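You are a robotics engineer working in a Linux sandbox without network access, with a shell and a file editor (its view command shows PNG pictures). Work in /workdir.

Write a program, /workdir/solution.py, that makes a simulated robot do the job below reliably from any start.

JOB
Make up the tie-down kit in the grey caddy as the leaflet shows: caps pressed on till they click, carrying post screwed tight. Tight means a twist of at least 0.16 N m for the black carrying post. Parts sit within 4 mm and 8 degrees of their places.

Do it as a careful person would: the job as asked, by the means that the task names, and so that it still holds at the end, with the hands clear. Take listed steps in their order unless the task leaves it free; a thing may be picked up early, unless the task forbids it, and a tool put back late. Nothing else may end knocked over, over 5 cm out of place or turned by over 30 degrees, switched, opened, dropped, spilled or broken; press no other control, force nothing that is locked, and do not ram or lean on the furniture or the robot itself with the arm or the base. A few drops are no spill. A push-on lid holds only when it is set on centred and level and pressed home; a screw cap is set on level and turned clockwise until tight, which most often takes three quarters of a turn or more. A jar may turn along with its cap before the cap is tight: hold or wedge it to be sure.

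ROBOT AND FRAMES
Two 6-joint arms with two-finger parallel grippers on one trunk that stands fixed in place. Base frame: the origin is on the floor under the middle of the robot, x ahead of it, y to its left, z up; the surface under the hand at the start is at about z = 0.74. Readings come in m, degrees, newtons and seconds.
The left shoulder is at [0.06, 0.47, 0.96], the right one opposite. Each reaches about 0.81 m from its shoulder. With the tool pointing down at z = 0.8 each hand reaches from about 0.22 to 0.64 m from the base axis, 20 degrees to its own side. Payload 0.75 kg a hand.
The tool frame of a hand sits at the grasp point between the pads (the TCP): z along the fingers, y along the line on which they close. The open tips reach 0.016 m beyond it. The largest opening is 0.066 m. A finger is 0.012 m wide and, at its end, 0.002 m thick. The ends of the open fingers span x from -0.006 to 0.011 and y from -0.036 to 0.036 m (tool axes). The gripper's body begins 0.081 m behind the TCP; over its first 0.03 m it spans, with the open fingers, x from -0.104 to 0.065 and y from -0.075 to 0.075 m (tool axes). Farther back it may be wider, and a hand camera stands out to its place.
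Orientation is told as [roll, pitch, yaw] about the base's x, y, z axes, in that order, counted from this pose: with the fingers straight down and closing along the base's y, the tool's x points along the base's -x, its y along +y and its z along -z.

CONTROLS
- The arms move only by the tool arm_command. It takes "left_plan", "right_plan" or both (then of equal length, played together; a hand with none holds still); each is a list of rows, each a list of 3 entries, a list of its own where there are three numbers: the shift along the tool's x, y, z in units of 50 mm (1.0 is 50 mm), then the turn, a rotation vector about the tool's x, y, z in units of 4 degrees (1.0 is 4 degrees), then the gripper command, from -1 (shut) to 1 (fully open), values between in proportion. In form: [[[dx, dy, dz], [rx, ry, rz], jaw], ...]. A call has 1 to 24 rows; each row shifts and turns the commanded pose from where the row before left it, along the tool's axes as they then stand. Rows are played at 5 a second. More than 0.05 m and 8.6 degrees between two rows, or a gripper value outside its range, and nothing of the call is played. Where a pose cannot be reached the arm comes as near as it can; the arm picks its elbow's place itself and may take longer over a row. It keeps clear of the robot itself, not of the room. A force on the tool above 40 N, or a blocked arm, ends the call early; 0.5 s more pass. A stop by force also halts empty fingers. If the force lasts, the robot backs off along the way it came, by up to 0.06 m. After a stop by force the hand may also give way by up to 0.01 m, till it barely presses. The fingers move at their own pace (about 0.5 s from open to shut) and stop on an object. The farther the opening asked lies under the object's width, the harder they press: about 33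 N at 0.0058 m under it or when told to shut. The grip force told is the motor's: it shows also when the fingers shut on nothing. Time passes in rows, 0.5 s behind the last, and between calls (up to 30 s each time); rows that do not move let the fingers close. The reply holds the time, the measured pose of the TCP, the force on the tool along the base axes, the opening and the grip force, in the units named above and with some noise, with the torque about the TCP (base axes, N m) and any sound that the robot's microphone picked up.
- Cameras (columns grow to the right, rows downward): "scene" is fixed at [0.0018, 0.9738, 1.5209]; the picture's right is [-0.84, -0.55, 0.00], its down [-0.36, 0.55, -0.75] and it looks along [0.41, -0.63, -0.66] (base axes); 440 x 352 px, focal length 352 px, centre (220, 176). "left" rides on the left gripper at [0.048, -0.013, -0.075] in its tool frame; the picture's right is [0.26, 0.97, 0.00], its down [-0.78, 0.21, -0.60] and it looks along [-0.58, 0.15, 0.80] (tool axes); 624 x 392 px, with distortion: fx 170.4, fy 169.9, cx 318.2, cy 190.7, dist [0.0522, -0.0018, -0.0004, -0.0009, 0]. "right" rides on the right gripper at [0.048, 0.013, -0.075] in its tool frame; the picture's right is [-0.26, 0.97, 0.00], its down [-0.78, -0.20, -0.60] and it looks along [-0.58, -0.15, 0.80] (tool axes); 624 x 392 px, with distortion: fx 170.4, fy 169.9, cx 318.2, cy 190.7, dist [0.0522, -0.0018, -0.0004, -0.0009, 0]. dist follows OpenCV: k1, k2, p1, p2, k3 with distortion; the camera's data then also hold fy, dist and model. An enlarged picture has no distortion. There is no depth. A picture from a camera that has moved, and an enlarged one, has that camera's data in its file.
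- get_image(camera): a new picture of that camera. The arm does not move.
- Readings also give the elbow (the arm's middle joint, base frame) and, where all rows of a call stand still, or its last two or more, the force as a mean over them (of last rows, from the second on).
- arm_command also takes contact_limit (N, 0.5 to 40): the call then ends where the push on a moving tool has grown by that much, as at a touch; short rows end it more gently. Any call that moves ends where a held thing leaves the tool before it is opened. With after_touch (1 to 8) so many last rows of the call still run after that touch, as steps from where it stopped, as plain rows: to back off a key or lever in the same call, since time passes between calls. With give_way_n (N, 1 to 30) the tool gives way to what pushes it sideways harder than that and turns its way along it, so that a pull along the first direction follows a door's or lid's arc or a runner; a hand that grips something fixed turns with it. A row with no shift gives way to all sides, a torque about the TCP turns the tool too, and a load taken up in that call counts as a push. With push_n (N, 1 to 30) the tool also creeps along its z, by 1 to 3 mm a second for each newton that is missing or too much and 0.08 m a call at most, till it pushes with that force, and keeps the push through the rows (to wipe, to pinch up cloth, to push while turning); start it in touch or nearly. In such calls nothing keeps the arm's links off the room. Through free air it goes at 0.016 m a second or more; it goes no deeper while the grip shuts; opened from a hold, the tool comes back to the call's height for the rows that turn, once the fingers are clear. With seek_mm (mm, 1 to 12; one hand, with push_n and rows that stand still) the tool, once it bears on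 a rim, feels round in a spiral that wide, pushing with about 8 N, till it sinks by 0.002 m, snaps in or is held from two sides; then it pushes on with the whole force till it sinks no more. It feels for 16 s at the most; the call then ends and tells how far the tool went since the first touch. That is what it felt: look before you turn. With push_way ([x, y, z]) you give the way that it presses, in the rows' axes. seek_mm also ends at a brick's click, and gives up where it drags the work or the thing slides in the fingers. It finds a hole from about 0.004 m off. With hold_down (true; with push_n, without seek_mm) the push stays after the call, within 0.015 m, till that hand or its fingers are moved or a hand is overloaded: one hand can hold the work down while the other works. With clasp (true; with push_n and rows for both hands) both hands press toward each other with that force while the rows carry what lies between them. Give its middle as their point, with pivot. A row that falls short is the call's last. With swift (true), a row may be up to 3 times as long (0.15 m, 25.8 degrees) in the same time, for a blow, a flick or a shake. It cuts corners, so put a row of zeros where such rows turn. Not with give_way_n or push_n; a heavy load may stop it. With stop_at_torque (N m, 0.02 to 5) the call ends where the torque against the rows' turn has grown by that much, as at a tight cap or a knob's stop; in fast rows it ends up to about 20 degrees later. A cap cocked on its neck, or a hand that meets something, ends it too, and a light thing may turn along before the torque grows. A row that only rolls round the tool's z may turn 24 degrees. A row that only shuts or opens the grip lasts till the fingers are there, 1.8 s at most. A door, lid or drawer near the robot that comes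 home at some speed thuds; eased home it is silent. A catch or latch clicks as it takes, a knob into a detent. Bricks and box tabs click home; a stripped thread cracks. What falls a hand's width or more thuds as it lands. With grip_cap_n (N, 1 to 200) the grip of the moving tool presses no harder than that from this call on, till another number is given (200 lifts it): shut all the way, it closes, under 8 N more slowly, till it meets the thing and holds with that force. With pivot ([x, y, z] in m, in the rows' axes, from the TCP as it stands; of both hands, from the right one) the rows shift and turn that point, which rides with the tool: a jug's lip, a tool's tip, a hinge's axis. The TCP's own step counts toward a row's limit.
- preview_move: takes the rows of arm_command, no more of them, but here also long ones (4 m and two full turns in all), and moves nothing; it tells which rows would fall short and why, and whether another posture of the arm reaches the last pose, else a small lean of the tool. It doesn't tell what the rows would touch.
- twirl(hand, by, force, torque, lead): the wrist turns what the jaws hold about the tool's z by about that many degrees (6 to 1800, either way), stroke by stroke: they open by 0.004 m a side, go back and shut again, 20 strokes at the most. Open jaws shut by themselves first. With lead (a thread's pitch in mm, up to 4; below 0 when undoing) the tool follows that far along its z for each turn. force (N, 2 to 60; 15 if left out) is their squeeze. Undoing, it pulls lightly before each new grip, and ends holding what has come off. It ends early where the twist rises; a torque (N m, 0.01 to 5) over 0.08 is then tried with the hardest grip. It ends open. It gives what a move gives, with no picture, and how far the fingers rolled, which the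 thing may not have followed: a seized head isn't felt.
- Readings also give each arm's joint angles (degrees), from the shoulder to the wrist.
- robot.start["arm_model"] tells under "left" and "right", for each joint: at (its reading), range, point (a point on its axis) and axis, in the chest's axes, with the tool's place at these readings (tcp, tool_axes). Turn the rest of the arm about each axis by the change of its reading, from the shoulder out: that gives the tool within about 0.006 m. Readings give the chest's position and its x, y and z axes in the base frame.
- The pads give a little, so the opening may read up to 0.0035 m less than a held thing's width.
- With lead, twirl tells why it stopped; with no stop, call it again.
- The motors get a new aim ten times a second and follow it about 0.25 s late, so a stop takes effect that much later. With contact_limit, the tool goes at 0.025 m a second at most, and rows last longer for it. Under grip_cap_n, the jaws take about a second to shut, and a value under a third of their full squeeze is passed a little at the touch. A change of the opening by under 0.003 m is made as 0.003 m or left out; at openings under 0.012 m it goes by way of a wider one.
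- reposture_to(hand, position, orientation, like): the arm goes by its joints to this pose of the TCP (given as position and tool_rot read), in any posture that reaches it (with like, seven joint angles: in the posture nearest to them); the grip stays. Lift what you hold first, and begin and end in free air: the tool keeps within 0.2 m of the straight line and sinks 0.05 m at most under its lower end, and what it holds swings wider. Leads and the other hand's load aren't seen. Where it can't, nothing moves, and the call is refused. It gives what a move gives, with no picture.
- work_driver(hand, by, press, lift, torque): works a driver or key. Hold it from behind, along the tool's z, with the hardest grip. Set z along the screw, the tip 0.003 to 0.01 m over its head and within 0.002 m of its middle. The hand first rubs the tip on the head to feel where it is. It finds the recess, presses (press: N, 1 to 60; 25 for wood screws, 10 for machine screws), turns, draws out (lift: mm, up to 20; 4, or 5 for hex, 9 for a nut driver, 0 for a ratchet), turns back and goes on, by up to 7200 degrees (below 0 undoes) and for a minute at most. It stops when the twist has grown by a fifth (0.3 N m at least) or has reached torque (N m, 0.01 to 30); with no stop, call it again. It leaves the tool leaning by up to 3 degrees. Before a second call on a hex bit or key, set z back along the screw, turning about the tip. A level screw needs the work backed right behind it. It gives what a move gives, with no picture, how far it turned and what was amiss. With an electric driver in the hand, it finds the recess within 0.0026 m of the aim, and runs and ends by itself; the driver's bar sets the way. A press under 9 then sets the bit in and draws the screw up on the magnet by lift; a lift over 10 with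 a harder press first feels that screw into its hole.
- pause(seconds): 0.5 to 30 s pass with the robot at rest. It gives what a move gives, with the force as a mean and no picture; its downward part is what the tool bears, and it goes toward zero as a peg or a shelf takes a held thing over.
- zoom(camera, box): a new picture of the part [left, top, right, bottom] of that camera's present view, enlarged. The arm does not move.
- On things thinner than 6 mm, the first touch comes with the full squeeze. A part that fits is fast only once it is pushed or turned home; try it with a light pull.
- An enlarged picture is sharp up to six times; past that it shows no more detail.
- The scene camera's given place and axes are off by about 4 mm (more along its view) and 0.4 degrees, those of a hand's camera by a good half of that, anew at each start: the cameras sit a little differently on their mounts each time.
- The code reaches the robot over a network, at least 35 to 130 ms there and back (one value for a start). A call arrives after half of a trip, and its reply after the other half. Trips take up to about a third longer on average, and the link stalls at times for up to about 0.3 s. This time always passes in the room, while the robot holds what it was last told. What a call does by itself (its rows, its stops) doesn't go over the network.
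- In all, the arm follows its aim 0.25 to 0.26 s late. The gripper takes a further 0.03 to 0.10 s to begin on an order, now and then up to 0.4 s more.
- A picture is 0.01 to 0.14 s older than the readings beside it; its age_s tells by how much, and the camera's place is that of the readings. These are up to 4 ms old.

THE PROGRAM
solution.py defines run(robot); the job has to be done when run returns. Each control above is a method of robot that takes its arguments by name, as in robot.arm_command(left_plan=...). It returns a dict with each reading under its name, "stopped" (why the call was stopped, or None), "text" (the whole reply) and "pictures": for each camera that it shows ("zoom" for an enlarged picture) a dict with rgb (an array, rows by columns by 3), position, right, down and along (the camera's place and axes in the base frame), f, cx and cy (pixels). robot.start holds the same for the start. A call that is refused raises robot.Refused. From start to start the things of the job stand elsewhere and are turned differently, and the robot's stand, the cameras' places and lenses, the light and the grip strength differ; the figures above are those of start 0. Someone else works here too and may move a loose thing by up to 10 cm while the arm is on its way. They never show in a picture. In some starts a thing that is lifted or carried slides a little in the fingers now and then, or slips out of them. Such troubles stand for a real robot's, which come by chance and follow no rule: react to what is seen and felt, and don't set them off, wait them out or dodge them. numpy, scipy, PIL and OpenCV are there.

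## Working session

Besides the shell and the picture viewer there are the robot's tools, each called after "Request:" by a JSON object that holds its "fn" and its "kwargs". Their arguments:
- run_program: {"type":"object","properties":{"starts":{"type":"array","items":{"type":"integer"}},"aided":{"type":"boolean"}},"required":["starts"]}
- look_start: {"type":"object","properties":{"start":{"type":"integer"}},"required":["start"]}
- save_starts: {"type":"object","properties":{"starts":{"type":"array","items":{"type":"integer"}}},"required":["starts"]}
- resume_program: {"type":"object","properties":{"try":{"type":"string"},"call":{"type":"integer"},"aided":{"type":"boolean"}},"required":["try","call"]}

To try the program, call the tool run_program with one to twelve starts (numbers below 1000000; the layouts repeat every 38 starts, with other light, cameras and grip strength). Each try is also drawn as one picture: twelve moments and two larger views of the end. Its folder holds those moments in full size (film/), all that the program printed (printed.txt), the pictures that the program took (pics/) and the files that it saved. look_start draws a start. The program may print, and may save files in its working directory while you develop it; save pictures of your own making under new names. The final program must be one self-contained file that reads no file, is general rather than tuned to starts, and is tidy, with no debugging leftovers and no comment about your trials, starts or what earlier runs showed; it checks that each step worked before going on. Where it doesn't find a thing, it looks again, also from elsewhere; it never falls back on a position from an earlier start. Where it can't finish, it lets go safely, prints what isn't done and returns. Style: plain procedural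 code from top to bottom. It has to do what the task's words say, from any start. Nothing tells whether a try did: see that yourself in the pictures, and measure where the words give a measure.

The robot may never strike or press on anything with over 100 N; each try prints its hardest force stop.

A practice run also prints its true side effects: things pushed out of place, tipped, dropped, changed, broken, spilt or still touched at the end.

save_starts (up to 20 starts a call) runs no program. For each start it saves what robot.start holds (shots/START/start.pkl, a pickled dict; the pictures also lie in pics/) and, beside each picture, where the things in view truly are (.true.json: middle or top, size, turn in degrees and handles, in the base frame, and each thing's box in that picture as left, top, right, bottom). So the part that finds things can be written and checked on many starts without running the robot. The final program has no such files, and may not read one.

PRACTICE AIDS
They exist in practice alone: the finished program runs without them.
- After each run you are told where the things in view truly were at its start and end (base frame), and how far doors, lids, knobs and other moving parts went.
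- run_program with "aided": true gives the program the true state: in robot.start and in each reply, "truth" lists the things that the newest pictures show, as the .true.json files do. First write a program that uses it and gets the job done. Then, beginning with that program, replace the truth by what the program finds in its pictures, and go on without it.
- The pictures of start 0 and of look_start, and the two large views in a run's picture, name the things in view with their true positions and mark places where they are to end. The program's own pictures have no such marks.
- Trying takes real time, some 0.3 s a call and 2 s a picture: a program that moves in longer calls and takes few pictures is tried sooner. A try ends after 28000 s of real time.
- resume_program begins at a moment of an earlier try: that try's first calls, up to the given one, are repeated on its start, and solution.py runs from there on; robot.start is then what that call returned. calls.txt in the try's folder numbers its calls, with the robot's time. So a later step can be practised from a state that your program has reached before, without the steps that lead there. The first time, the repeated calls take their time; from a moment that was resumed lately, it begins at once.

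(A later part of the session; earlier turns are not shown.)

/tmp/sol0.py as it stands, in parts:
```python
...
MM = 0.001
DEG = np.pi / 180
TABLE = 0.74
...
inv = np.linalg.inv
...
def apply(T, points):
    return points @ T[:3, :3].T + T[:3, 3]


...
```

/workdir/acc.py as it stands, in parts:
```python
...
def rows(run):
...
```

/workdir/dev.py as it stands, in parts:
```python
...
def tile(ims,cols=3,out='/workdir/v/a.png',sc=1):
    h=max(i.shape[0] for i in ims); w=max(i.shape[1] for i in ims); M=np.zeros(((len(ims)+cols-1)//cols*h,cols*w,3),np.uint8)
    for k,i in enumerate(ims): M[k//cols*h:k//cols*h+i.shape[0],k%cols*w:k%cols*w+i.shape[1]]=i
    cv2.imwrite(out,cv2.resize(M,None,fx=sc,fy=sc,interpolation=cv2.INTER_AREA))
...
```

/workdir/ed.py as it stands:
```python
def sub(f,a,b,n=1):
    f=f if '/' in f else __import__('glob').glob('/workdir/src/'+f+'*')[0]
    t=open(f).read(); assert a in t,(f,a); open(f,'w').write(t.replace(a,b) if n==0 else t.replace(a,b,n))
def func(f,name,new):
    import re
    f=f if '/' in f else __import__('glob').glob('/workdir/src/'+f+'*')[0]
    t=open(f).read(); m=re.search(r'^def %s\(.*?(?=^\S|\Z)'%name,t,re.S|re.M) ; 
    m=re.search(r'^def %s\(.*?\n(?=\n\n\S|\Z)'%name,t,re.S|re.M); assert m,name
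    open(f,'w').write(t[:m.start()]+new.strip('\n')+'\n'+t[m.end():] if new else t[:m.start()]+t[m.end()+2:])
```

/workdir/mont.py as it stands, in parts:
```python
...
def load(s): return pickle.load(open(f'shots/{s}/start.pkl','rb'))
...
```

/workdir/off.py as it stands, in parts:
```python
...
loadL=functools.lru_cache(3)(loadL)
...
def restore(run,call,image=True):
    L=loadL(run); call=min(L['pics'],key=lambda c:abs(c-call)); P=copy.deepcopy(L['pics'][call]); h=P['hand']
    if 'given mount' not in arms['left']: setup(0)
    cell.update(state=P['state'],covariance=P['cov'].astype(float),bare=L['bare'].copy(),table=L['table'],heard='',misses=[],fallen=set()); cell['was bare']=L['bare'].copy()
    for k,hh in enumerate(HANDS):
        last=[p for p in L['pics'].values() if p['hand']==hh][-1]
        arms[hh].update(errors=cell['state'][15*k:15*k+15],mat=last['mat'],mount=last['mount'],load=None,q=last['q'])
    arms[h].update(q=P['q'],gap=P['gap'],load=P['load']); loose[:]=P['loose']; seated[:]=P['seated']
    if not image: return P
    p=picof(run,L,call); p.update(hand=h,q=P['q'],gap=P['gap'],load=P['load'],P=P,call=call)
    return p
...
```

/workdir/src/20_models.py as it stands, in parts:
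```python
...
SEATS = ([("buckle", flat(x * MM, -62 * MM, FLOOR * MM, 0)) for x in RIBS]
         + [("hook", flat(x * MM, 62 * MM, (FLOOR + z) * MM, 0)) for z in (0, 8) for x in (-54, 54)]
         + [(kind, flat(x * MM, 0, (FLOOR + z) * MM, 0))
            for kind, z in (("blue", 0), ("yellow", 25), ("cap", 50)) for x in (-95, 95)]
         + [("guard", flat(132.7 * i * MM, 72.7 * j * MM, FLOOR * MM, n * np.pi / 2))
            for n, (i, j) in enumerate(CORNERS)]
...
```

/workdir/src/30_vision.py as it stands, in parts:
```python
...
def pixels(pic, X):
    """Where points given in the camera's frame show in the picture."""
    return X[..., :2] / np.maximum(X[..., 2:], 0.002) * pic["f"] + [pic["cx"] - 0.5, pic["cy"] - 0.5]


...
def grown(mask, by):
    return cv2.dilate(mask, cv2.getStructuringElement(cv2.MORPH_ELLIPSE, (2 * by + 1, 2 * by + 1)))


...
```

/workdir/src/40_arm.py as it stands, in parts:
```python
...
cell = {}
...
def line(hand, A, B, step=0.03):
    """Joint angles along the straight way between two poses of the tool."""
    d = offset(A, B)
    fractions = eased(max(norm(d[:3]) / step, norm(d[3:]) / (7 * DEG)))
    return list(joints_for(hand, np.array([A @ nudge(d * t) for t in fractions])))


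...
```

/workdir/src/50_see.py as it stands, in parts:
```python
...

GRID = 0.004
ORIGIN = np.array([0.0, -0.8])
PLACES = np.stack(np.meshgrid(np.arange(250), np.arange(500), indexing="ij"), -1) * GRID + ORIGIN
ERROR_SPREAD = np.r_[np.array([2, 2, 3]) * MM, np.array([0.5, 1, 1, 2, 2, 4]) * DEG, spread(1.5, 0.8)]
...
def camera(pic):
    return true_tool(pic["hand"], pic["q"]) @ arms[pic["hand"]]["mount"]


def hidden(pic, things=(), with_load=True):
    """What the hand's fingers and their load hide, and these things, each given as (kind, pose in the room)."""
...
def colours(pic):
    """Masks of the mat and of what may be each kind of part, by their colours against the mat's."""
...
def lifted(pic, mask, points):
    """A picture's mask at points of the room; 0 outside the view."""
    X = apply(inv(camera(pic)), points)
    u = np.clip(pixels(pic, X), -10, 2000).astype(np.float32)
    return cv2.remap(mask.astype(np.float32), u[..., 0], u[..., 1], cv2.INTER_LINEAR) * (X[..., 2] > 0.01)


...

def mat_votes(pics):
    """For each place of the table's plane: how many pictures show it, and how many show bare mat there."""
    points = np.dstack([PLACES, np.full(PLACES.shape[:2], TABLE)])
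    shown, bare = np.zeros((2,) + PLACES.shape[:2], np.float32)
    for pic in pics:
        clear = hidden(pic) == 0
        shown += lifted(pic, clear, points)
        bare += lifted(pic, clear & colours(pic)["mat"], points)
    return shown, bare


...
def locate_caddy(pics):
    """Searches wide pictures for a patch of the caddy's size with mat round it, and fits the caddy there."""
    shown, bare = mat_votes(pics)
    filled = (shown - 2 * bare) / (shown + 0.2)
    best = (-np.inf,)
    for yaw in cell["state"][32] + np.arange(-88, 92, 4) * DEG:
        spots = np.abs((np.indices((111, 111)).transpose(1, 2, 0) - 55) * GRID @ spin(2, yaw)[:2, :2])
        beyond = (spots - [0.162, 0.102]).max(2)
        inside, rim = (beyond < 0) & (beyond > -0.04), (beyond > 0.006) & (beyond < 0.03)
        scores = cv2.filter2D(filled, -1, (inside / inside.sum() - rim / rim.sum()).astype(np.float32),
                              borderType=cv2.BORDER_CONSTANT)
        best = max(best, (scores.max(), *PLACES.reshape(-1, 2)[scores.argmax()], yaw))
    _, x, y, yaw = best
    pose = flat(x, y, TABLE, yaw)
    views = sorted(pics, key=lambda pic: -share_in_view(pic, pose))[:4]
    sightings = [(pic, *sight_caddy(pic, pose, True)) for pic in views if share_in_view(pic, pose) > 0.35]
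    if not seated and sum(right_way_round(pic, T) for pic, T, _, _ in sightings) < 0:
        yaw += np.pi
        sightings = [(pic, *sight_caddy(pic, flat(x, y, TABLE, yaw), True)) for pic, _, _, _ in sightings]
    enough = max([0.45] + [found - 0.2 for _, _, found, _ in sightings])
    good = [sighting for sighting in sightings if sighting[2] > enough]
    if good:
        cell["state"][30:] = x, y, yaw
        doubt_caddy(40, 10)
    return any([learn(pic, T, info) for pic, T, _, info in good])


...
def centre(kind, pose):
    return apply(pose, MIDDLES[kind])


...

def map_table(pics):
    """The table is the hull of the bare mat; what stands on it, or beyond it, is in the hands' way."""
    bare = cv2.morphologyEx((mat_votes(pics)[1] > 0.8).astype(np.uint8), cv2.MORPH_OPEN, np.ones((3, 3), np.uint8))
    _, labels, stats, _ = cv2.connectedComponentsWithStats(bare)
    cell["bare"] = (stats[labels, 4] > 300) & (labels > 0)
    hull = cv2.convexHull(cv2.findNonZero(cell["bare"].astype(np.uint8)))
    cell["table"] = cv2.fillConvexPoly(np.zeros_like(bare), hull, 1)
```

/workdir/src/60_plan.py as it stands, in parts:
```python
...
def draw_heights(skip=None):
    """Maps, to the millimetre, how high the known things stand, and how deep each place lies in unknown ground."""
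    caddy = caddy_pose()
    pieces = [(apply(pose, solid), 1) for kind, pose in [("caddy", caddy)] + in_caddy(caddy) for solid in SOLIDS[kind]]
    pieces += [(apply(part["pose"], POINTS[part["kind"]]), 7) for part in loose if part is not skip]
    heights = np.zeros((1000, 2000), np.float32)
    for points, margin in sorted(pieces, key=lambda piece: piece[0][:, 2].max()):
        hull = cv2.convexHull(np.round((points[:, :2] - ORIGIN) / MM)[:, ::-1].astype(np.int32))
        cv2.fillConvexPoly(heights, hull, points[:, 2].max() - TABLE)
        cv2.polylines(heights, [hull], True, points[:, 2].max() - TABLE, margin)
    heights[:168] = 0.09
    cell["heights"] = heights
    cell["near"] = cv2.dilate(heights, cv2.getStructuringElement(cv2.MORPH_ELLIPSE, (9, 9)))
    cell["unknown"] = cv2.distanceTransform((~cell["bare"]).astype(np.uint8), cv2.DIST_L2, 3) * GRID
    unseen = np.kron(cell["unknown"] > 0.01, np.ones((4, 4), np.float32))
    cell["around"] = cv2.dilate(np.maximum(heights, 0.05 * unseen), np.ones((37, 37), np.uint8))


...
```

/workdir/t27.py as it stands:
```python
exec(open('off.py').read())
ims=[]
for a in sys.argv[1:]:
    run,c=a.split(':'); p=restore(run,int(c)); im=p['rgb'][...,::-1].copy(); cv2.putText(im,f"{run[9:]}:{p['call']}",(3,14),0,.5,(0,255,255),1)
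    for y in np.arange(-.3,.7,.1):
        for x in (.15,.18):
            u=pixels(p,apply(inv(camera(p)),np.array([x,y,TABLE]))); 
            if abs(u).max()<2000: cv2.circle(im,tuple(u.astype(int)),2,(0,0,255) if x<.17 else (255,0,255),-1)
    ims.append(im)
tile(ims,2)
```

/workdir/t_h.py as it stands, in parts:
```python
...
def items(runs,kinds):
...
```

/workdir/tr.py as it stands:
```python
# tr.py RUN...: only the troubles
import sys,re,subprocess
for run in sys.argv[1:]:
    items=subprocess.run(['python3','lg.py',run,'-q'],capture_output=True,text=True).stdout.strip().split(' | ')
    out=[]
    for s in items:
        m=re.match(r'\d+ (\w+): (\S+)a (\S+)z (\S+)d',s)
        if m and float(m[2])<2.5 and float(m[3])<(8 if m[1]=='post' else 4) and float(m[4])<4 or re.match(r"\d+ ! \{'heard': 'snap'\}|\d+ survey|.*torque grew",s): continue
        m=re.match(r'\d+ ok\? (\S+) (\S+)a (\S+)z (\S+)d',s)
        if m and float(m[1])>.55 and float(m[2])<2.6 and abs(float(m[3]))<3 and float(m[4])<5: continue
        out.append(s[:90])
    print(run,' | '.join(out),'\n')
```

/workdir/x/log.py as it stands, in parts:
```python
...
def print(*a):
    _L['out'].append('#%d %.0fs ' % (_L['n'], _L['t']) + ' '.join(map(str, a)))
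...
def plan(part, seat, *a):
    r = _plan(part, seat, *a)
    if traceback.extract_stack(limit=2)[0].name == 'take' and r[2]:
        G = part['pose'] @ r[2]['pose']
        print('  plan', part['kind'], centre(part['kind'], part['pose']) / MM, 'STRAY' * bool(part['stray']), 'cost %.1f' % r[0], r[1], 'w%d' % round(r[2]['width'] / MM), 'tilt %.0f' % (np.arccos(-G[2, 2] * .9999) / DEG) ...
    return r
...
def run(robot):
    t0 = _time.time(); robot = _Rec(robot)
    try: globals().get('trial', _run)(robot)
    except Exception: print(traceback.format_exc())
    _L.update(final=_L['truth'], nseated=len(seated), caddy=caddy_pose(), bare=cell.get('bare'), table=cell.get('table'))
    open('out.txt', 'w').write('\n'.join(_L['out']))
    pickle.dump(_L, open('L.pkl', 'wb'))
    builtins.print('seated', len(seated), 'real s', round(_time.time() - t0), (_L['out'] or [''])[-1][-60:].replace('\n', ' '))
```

View /workdir/v/a.png

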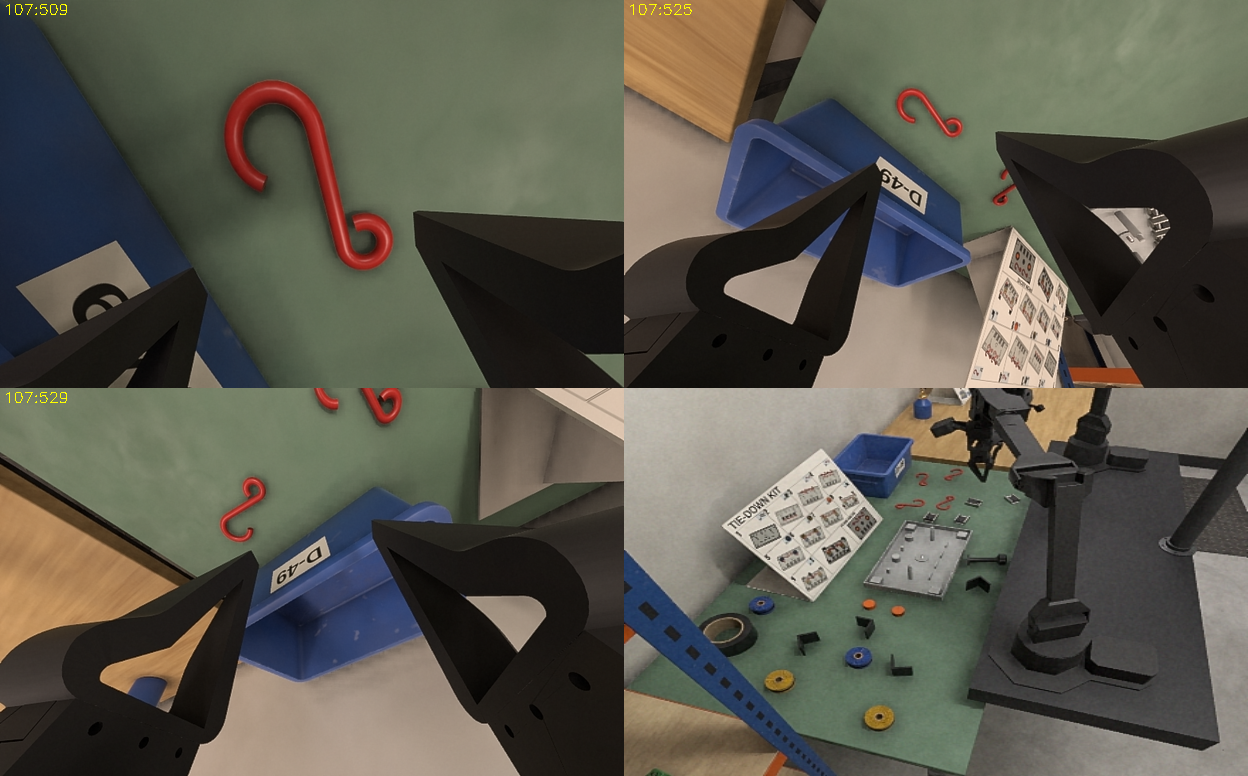

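```bash
cd /workdir && cat > t60.py <<'EOF'
exec(open('off.py').read())
ims=[]
for run in sys.argv[1:]:
    L=loadL(run); cs=[c for c,P in L['pics'].items() if 'look_round' in P['by'] and P['zoom']==1][:16]
    pics=[restore(run,c) for c in cs]; c=min(k for k,P in L['pics'].items() if 'inspect' in P['by']); restore(run,c,False)
    row=[]
    for h in (0.06,0.09,0.12,0.15):
        points=np.dstack([PLACES,np.full(PLACES.shape[:2],TABLE+h)]); shown,blue=np.zeros((2,)+PLACES.shape[:2])
        for p in pics:
            clear=hidden(p)==0; shown+=lifted(p,clear,points); blue+=lifted(p,clear&colours(p)['blue'],points)
        im=np.zeros(PLACES.shape[:2]+(3,),np.uint8); im[...,1]=L['bare']*90; im[...,0]=255*((shown>1.5)&(blue>.85*shown)); im[...,2]=np.clip(shown,0,4)*25
        for p in loose: cv2.circle(im,tuple(((centre(p['kind'],p['pose'])[:2]-ORIGIN)/GRID).astype(int)[::-1]),3,(255,255,255),-1)
        row.append(im[::-1,::-1][:,60:440])
    ims.append(np.hstack(row))
cv2.imwrite('v/a.png',np.vstack(ims))
EOF
(ulimit -v 3000000; timeout 550 python3 t60.py 028_start107 026_start77 028_start104 028_start80)
```

```text
(no output)
```

View /workdir/v/a.png

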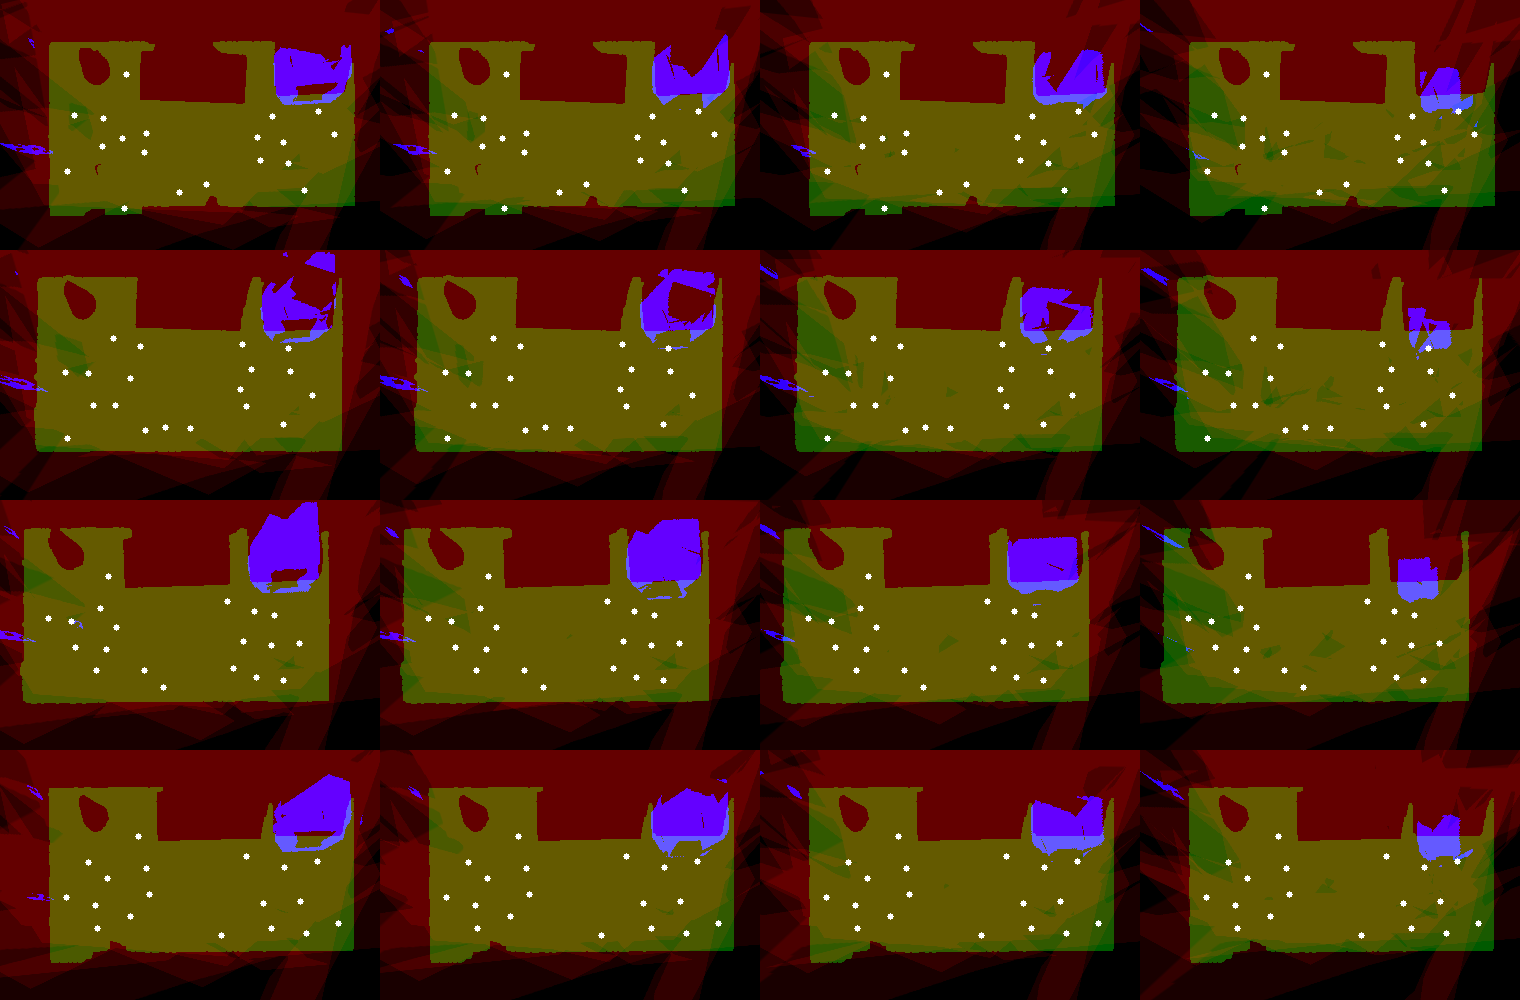

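```bash
cd /workdir && cat > t61.py <<'EOF'
exec(open('off.py').read())
run=sys.argv[1]; L=loadL(run); cs=[c for c,P in L['pics'].items() if 'look_round' in P['by'] and P['zoom']==1 and P['hand']=='right'][:7]+[int(a) for a in sys.argv[2:]]
pics=[restore(run,c) for c in cs]; c=min(k for k,P in L['pics'].items() if 'inspect' in P['by']); restore(run,c,False)
G=np.stack(np.meshgrid(.8-np.arange(300)*.001,-.1-np.arange(370)*.001,indexing='ij'),-1); rows=[]
pics=[p for p in pics if lifted(p,(hidden(p)==0)&colours(p)['blue'],np.dstack([G,np.full(G.shape[:2],TABLE+.12)])).mean()>.08][-4:]
for h in (0,.11,.13):
    row=[]
    for p in pics:
        im=np.dstack([lifted(p,p['rgb'][...,k],np.dstack([G,np.full(G.shape[:2],TABLE+h)])) for k in (2,1,0)]).astype(np.uint8)
        for x in (.55,.6,.65): cv2.line(im,(0,int((.8-x)*1000)),(370,int((.8-x)*1000)),(0,255,255),1)
        row.append(im)
    rows.append(np.hstack(row))
cv2.imwrite('v/a.png',np.vstack(rows))
EOF
(ulimit -v 3000000; timeout 550 python3 t61.py 028_start107 525 529)
```

```text
(no output)
```

View /workdir/v/a.png

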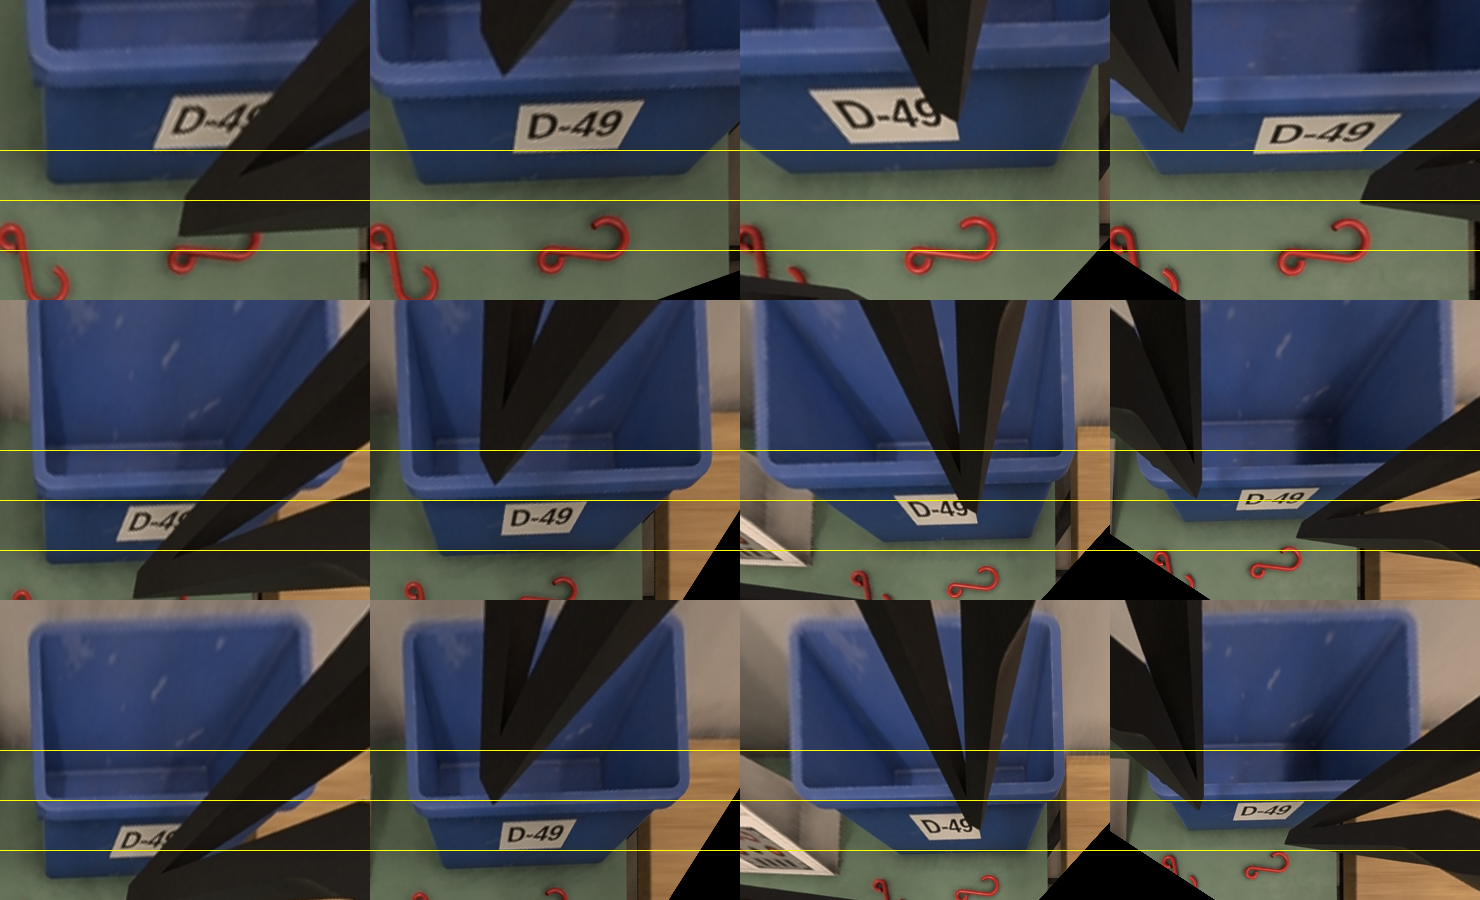

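```bash
cd /workdir && cat > e.py <<'EOF'
from ed import *
func('50','mat_votes','''
def votes(pics, colour, height=0.0):
    """For each place of a level plane: how many pictures show it, and how many show this colour there."""
    points = np.dstack([PLACES, np.full(PLACES.shape[:2], TABLE + height)])
    shown, coloured = np.zeros((2,) + PLACES.shape[:2], np.float32)
    for pic in pics:
        clear = hidden(pic) == 0
        shown += lifted(pic, clear, points)
        coloured += lifted(pic, clear & colours(pic)[colour], points)
    return shown, coloured
''')
sub('50','shown, bare = mat_votes(pics)','shown, bare = votes(pics, "mat")')
func('50','map_table','''
def large_patches(mask):
    mask = cv2.morphologyEx(mask.astype(np.uint8), cv2.MORPH_OPEN, np.ones((3, 3), np.uint8))
    _, labels, stats, _ = cv2.connectedComponentsWithStats(mask)
    return (stats[labels, 4] > 300) & (labels > 0)


def map_table(pics):
    """The table is the hull of the bare mat. What stands on it is in the hands' way, also the blue bin's wide rim."""
    cell["bare"] = large_patches(votes(pics, "mat")[1] > 0.8)
    hull = cv2.convexHull(cv2.findNonZero(cell["bare"].astype(np.uint8)))
    cell["table"] = cv2.fillConvexPoly(np.zeros(PLACES.shape[:2], np.uint8), hull, 1)
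    shown, blue = votes(pics, "blue", BIN_HEIGHT - 0.015)
    cell["bin"] = grown(large_patches((shown > 1.5) & (blue > 0.7 * shown) & ~cell["bare"]).astype(np.uint8), 5)
''')
sub('50','GRID = 0.004\n','GRID = 0.004\nBIN_HEIGHT = 0.138\n')
sub('60','''    heights = np.zeros((1000, 2000), np.float32)
''','''    heights = np.kron(cell["bin"], np.full((4, 4), BIN_HEIGHT, np.float32))
''')
sub('/workdir/off.py',"cell['was bare']=L['bare'].copy()","cell['was bare']=L['bare'].copy(); cell['bin']=L['bin'] if 'bin' in L else L['table']*0")
sub('/workdir/x/log.py',"table=cell.get('table'))","table=cell.get('table'), bin=cell.get('bin'))")
EOF
PYTHONPATH=. python3 e.py; cat > t62.py <<'EOF'
exec(open('off.py').read())
np.set_printoptions(precision=0,suppress=True,linewidth=200)
ims=[]
for run in sys.argv[1:]:
    L=loadL(run); cs=[c for c,P in L['pics'].items() if 'look_round' in P['by'] and P['zoom']==1][:16]
    pics=[restore(run,c) for c in cs]; c=min(k for k,P in L['pics'].items() if 'inspect' in P['by']); restore(run,c,False)
    map_table(pics); cell['bare']=L['bare'].copy()
    im=np.zeros(PLACES.shape[:2]+(3,),np.uint8); im[...,1]=L['bare']*90; im[...,0]=255*cell['bin']
    for p in loose: cv2.circle(im,tuple(((centre(p['kind'],p['pose'])[:2]-ORIGIN)/GRID).astype(int)[::-1]),3,(255,255,255),-1)
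    ims.append(im[::-1,::-1][:,60:440]); B=cell['bin']
    for part in loose:
        if grown(B,18)[tuple(((centre(part['kind'],part['pose'])[:2]-ORIGIN)/GRID).astype(int))]:
            seat=[s for k,s in SEATS if k==part['kind']][0]; o=[]
            for b in (B*0,B):
                cell['bin']=b; r=plan(part,seat); G=part['pose']@r[2]['pose'] if r[2] else np.eye(4); o.append('%.1f %s w%.0f tilt %.0f'%(r[0],r[1],r[2]['width']/MM if r[2] else 0,np.arccos(-G[2,2]*.9999)/DEG))
            print(run,part['kind'],centre(part['kind'],part['pose'])/MM,o)
tile(ims,4)
EOF
(ulimit -v 3000000; timeout 550 python3 t62.py 028_start107 026_start77 028_start104 028_start80 028_start97 028_start93 028_start106 028_start108 028_start109 026_start101 026_start88 026_start90)
```

```text
028_start107 hook [ 553. -313.  744.] ['3.1 right w8 tilt 10', '7.6 right w44 tilt 35']
028_start107 hook [ 534. -131.  744.] ['3.8 right w8 tilt 10', '4.2 right w8 tilt 20']
026_start77 hook [ 605. -195.  744.] ['3.8 right w8 tilt 20', '6.9 right w8 tilt 42']
028_start80 buckle [ 555. -310.  747.] ['2.7 right w34 tilt 1', '3.8 right w34 tilt 10']
028_start97 hook [ 642. -323.  744.] ['4.0 right w8 tilt 10', '5.9 right w44 tilt 28']
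028_start97 guard [477. 652. 762.] ['3.6 left w4 tilt 35', '3.6 left w4 tilt 35']
028_start93 hook [ 653. -101.  744.] ['11.0 right w8 tilt 28', '11.5 right w8 tilt 28']
026_start101 buckle [ 601. -216.  747.] ['3.6 right w34 tilt 10', '3.6 right w34 tilt 10']
026_start88 hook [ 638. -177.  744.] ['5.5 right w8 tilt 20', '5.5 right w8 tilt 20']
026_start88 hook [642. -57. 744.] ['12.5 right w8 tilt 42', '12.5 right w8 tilt 42']
```

View /workdir/v/a.png

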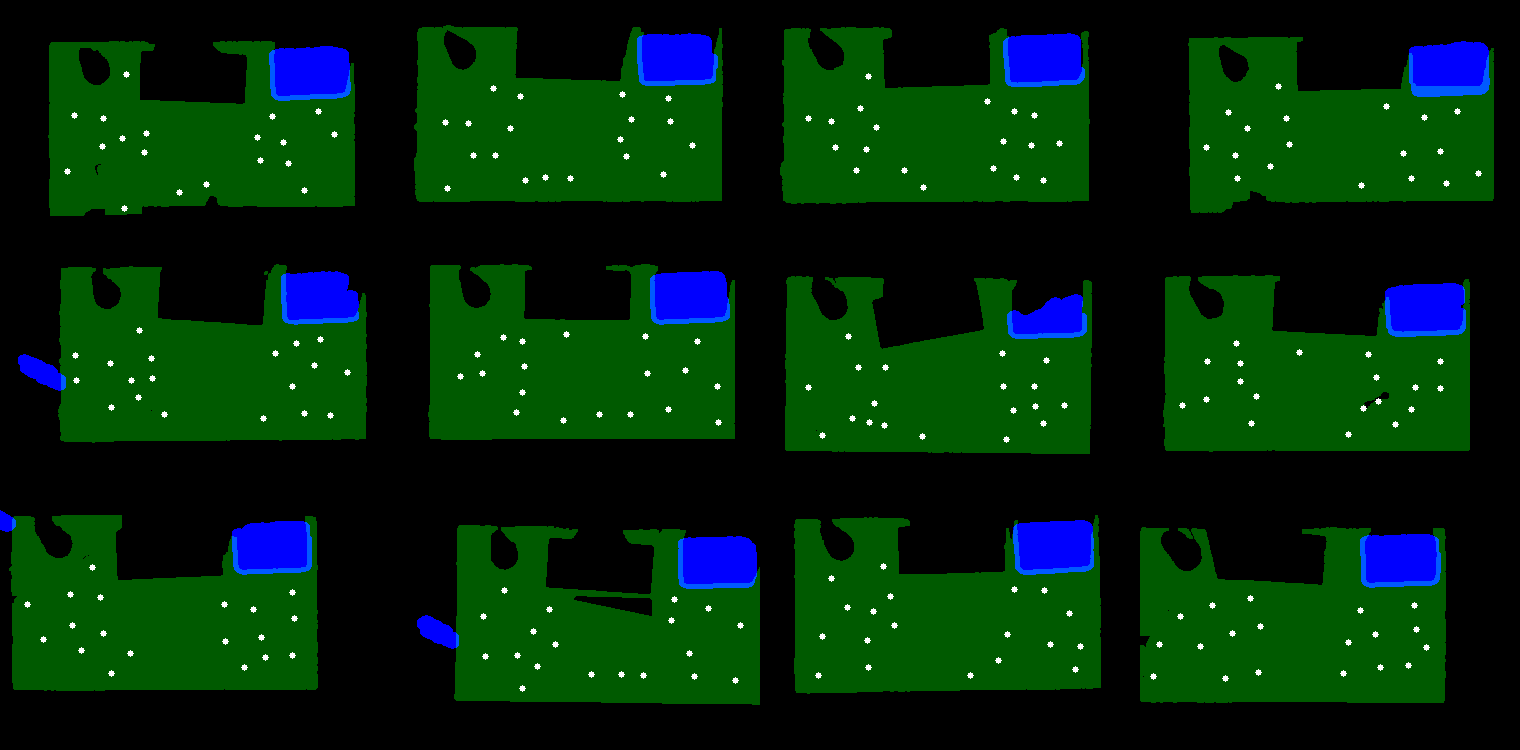

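```bash
cd /workdir && grep -n "survey" runs/028_start80/out.txt | cut -c1-700 | head -3; python3 tr.py 028_start80 028_start103 | cut -c1-2500; cat > t63.py <<'EOF'
# crops of survey pictures round a place: t63.py run x y [calls]
exec(open('off.py').read())
run=sys.argv[1]; X=np.array([float(sys.argv[2]),float(sys.argv[3]),TABLE+.01]); L=loadL(run)
cs=[int(a) for a in sys.argv[4:]] or [c for c,P in L['pics'].items() if 'look_round' in P['by'] and P['zoom']==1][:16]
pics=[restore(run,c) for c in cs]; restore(run,max(max(cs),min(k for k,P in L['pics'].items() if 'inspect' in P['by'])),False); ims=[]; R=int(os.environ.get('R',60))
for p in pics:
    Y=apply(inv(camera(p)),X); u=pixels(p,Y).astype(int)
    if Y[2]<0 or (u<0).any() or (u>[623,387]).any(): continue
    im=cv2.copyMakeBorder((255*(p['rgb'][...,::-1]/255.)**.7).astype(np.uint8),R,R,R,R,0)[u[1]:u[1]+2*R,u[0]:u[0]+2*R]; im=cv2.resize(im,(300,300),interpolation=cv2.INTER_CUBIC); cv2.putText(im,'%d'%p['call'],(3,14),0,.5,(0,255,255),1); ims.append(im)
tile(ims,5)
EOF
(ulimit -v 3000000; timeout 550 python3 t63.py 028_start80 .204 .506)
```

```text
1:#108 120s survey [417.3 152.5 -89.7] blue(526,375|0.75) blue(486,530|0.74) buckle(307,-392|0.93) buckle(385,-95|0.79) buckle(257,75|0.78) buckle(555,-310|0.71) cap(422,363|0.80) cap(550,605|0.80) guard(410,693|0.73) guard(378,578|0.66) guard(285,569|0.39) hook(530,-179|0.89) hook(394,-241|0.87) hook(573,-27|0.86) hook(268,-268|0.85) post(287,-128|0.71) yellow(334,439|0.80) yellow(653,405|0.74)
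118:#897 1457s survey [415.4 151.  -90. ] guard(410,690|0.74) post(287,-123|0.70)
130:#987 1596s survey [415.2 150.8 -90. ] post(285,-126|0.71)
028_start80 156 buckle: 0.4a 3.2z 7.4d | 225 grip missed the buckle | 240 stray? buckle 0.72 [553 -308 747 ] lean 1 out [([543, -0.312 747], 153, 0)] | 240 stray? buckle 0.52 [520 273 759] lean 30 out [] | 254 grip missed the buckle | 269 stray? buckle 0.75 [554 -309 747 ] lean 1 out [([543, -0.312 747], 153, 0)] | 282 grip missed the buckle | 297 stray? buckle 0.73 [553 -310 747 ] lean 1 out [([543, -0.312 747], 153, 0)] | 297 stray? buckle 0.61 [530 256 752] lean 15 out [] | 309 grip missed the buckle | 324 stray? buckle 0.73 [554 -309 747 ] lean 1 out [([543, -0.312 747], 153, 0)] | 324 stray? buckle 0.55 [524 275 754] lean 30 out [] | 338 grip missed the buckle | 353 stray? buckle 0.74 [554 -309 747 ] lean 1 out [([543, -0.312 747], 153, 0)] | 383 buckle: 3.0a 3.3z 4.0d | 549 caddy isn't where it was | 721 ok? 0.87 0.3a 3.0z 0.5d | 767 ok? 0.82 0.5a 3.2z 0.1d | 825 guard: 0.9a 4.0z 0.4d | 987 no guard is in sight | 1070 no guard is in sight | 1153 no guard is in sight | 1236 no guard is in sight | 1319 no guard is in sight | 1402 no guard is in sight | 1485 no guard is in sight | 1568 no guard is in sight | 1651 no guard is in sight | 1734 no guard is in sight | 1817 no guard is in sight | 1900 no guard is in sight | 1902 Not done: guard, post 

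028_start103 155 ok? 0.87 2.9a -0.8z 0.2d | 185 buckle isn't where it was | 247 buckle: 2.9a 13z 0.9d | 260 ok? 0.86 2.8a -0.6z 0.5d | 359 stray? buckle 0.53 [226 -17 755] lean 1 out [] | 364 buckle isn't where it was | 452 buckle isn't where it was | 536 no buckle is in sight | 619 no buckle is in sight | 702 no buckle is in sight | 785 no buckle is in sight | 868 no buckle is in sight | 951 no buckle is in sight | 1034 no buckle is in sight | 1117 no buckle is in sight | 1200 no buckle is in sight | 1283 no buckle is in sight | 1285 Not done: buckle, hook, hook, hook, hook, blue, blue, yellow, yellow, cap, cap, guard 
```

View /workdir/v/a.png

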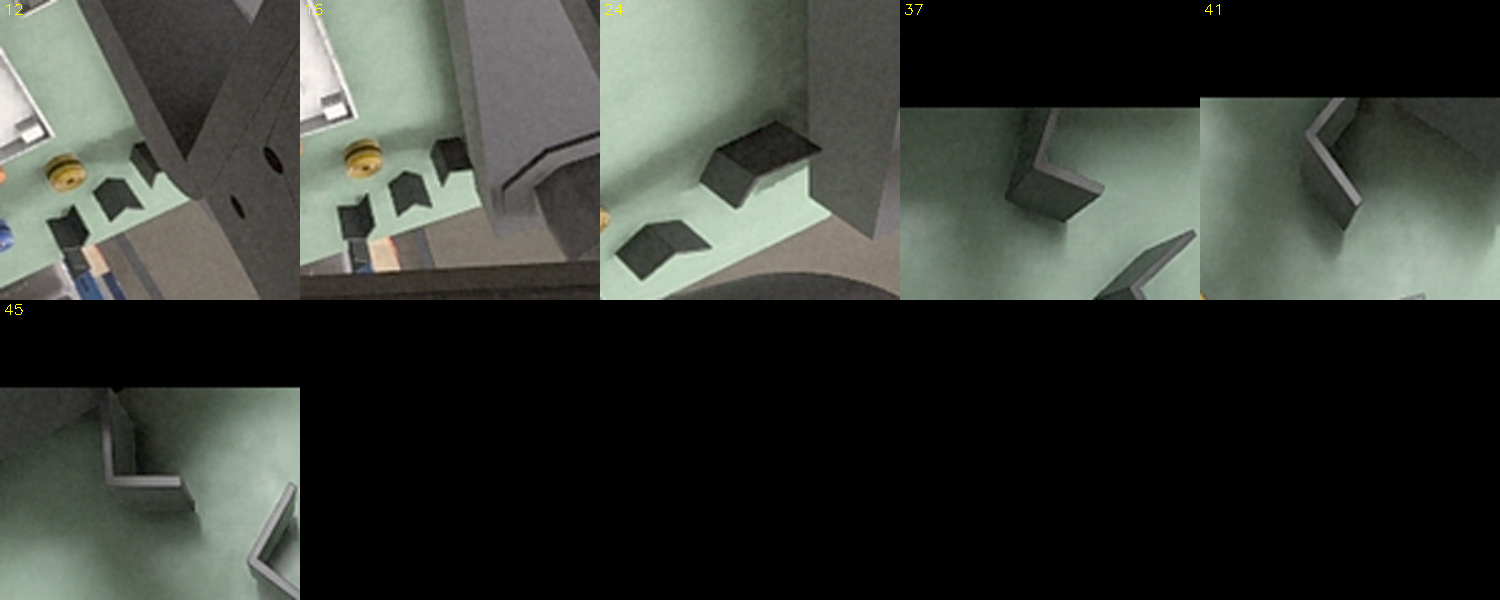

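```bash
cd /workdir && sed -n 1,40p runs/028_start103/out.txt | cut -c1-260 | grep -v "let go\|mm aside"; python3 - <<'EOF'
import pickle
L=pickle.load(open('/workdir/runs/028_start103/L.pkl','rb'))
print([(c,P['hand'][0],P['by'][-1][:6]) for c,P in L['pics'].items() if 170<c<370])
print([t for t in L['final'] if 'buckle' in t['name']])
EOF
```

```text
#109 120s survey [412.3  98.2 -88.7] blue(316,593|0.78) blue(495,361|0.75) buckle(352,-272|0.85) buckle(358,-122|0.79) buckle(559,-400|0.71) buckle(218,-85|0.70) cap(629,416|0.86) cap(417,541|0.86) guard(432,466|0.77) guard(366,438|0.69) guard(219,600|0.61) gu
#109 120s    left [-0.7  0.9 -0.7 -0.1 -0.4  0.2  0.2 -0.3  3.9 -2.4  0.5  0.4  0.3  0.1  0.1] [ 0.9 -2.1  1.1]
#109 120s    right [ 0.7 -0.9 -0.4 -0.6  0.3 -0.8  1.5  1.1  2.3 -0.5  0.   1.2  0.1 -0.2  0.1] [-2.7  1.3  1.6]
#109 120s   plan buckle [ 352.  -271.6  747. ]  cost 3.5 right w34 tilt 10 stop [244.  80.]
#114 159s   plan buckle [ 352.8 -269.   747. ]  cost 3.5 right w34 tilt 10 stop [244.  80.]
#130 183s   plan buckle [244.  80. 747.]  cost 0.2 left w34 tilt 10 stop None
#137 196s   plan buckle [245.8  80.5 747. ]  cost 0.2 left w34 tilt 10 stop None
#155 218s   plan buckle [ 358.3 -122.3  747. ]  cost 3.4 right w34 tilt 10 stop [244.  80.]
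#162 238s   plan buckle [ 357.9 -123.4  747. ]  cost 3.4 right w34 tilt 10 stop [244.  80.]
#172 258s    held moved [ 2.6  0.8 -3.1 -0.3  1.6  0.3] [0.68, 0.97, 0.96, 0.94, 0.86, 0.86]
#178 266s   plan buckle [244.  80. 747.]  cost 0.2 left w34 tilt 10 stop None
#185 279s the buckle isn't where it was
#200 299s   plan buckle [ 558.6 -400.3  747. ]  cost 3.5 right w34 tilt 10 stop [240.  84.]
#206 317s   plan buckle [ 551.7 -386.7  747. ]  cost 3.5 right w34 tilt 10 stop [240.  84.]
#221 343s   plan buckle [240.  84. 747.]  cost 0.2 left w34 tilt 10 stop None
#228 357s   plan buckle [240.3  85.2 747. ]  cost 0.2 left w34 tilt 10 stop None
#260 390s   plan buckle [217.9 -85.2 747. ]  cost 5.4 right w46 tilt 20 stop None
#266 405s   plan buckle [218.6 -85.8 747. ]  cost 6.1 left w46 tilt 20 stop None
#273 421s   plan buckle [218.7 -85.4 747. ]  cost 5.8 left w46 tilt 20 stop None
#359 520s survey [411.6  98.5 -88.8] blue(316,591|0.78) blue(494,358|0.75) buckle(286,-10|0.61) cap(417,542|0.87) cap(628,415|0.85) guard(431,467|0.77) guard(219,601|0.64) guard(369,438|0.58) guard(263,371|0.58) hook(434,-256|0.91) hook(528,-181|0.83) hook(428
#359 520s    left [-0.6  0.8  0.4 -0.1 -0.3  0.2  0.1 -0.3  3.9 -1.7  0.6  0.9  0.2 -0.   0.1] [ 0.9 -2.1  1.1]
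#359 520s    right [ 0.7 -0.8 -0.3 -0.5  0.4 -0.8  1.5  1.2  2.3 -0.3  0.   1.4  0.1 -0.2  0.1] [-2.7  1.3  1.6]
#359 520s   stray? buckle 0.23 [340.5 121.  763.1] lean 1 in [([0.35, 0.122, 0.755], -89.0, 0)]
#359 520s   stray? buckle 0.23 [330.3 157.3 774.1] lean 75 in []
#359 520s   stray? buckle 0.53 [226.2 -17.7 755.3] lean 1 out []
#359 520s   stray? buckle 0.05 [403.2 -84.8 785.1] lean 60 out []
#359 520s   stray? buckle -0.09 [350.6 254.2 747. ] lean 1 in []
#359 520s   plan buckle [286.3 -10.2 747. ]  cost 0.3 left w34 tilt 1 stop None
#364 558s the buckle isn't where it was
#447 656s survey [411.7  98.2 -88.8] blue(316,594|0.78) blue(494,358|0.75) buckle(640,278|0.41) cap(418,541|0.87) cap(629,416|0.86) guard(431,466|0.79) guard(219,603|0.64) guard(365,440|0.62) guard(265,372|0.57) hook(434,-257|0.91) hook(528,-181|0.83) hook(427
#447 656s    left [-0.7  1.   0.6 -0.1 -0.3  0.2  0.1 -0.3  3.9 -1.9  0.6  1.1  0.2 -0.   0.1] [ 0.9 -2.1  1.1]
#447 656s    right [ 0.7 -0.9  0.1 -0.5  0.4 -0.8  1.5  1.2  2.3 -0.3  0.   1.6  0.1 -0.2  0.1] [-2.7  1.3  1.6]
#447 656s   stray? buckle 0.38 [257.6  -8.5 757. ] lean 90 out []
[(172, 'r', 'look_a'), (185, 'l', 'inspec'), (192, 'l', 'look_n'), (196, 'l', 'look_n'), (200, 'l', 'look_n'), (206, 'r', 'inspec'), (216, 'r', 'look_a'), (228, 'l', 'inspec'), (238, 'l', 'look_a'), (247, 'l', 'look_a'), (250, 'l', 'look_a'), (256, 'l', 'look_a'), (260, 'l', 'on_sea'), (266, 'r', 'inspec'), (273, 'l', 'inspec'), (282, 'l', 'look_a'), (286, 'l', 'look_a'), (290, 'l', 'on_sea'), (297, 'r', 'look_r'), (301, 'r', 'look_r'), (305, 'r', 'look_r'), (309, 'r', 'look_r'), (313, 'r', 'look_r'), (317, 'r', 'look_r'), (321, 'r', 'look_r'), (327, 'l', 'look_r'), (331, 'l', 'look_r'), (335, 'l', 'look_r'), (339, 'l', 'look_r'), (343, 'l', 'look_r'),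 (347, 'l', 'look_r'), (351, 'l', 'look_r'), (355, 'l', 'look_r'), (359, 'l', 'look_r'), (364, 'l', 'inspec')]
[{'name': 'cam buckle', 'centre': [0.174, 0.08, 0.747], 'size': [0.034, 0.046, 0.014], 'yaw': -137.0, 'tilt': 0, 'foot_top_z': [0.74, 0.754]}, {'name': 'cam buckle', 'centre': [0.35, 0.122, 0.755], 'size': [0.034, 0.046, 0.014], 'yaw': -89.0, 'tilt': 0, 'foot_top_z': [0.748, 0.762]}, {'name': 'cam buckle', 'centre': [0.35, 0.07, 0.755], 'size': [0.034, 0.046, 0.014], 'yaw': -88.0, 'tilt': 0, 'foot_top_z': [0.748, 0.762]}]
```

```bash
cd /workdir && (ulimit -v 3000000; timeout 550 python3 t27.py 028_start103:185 028_start103:192 028_start103:196 028_start103:200 028_start103:305 028_start103:355)
```

```text
(no output)
```

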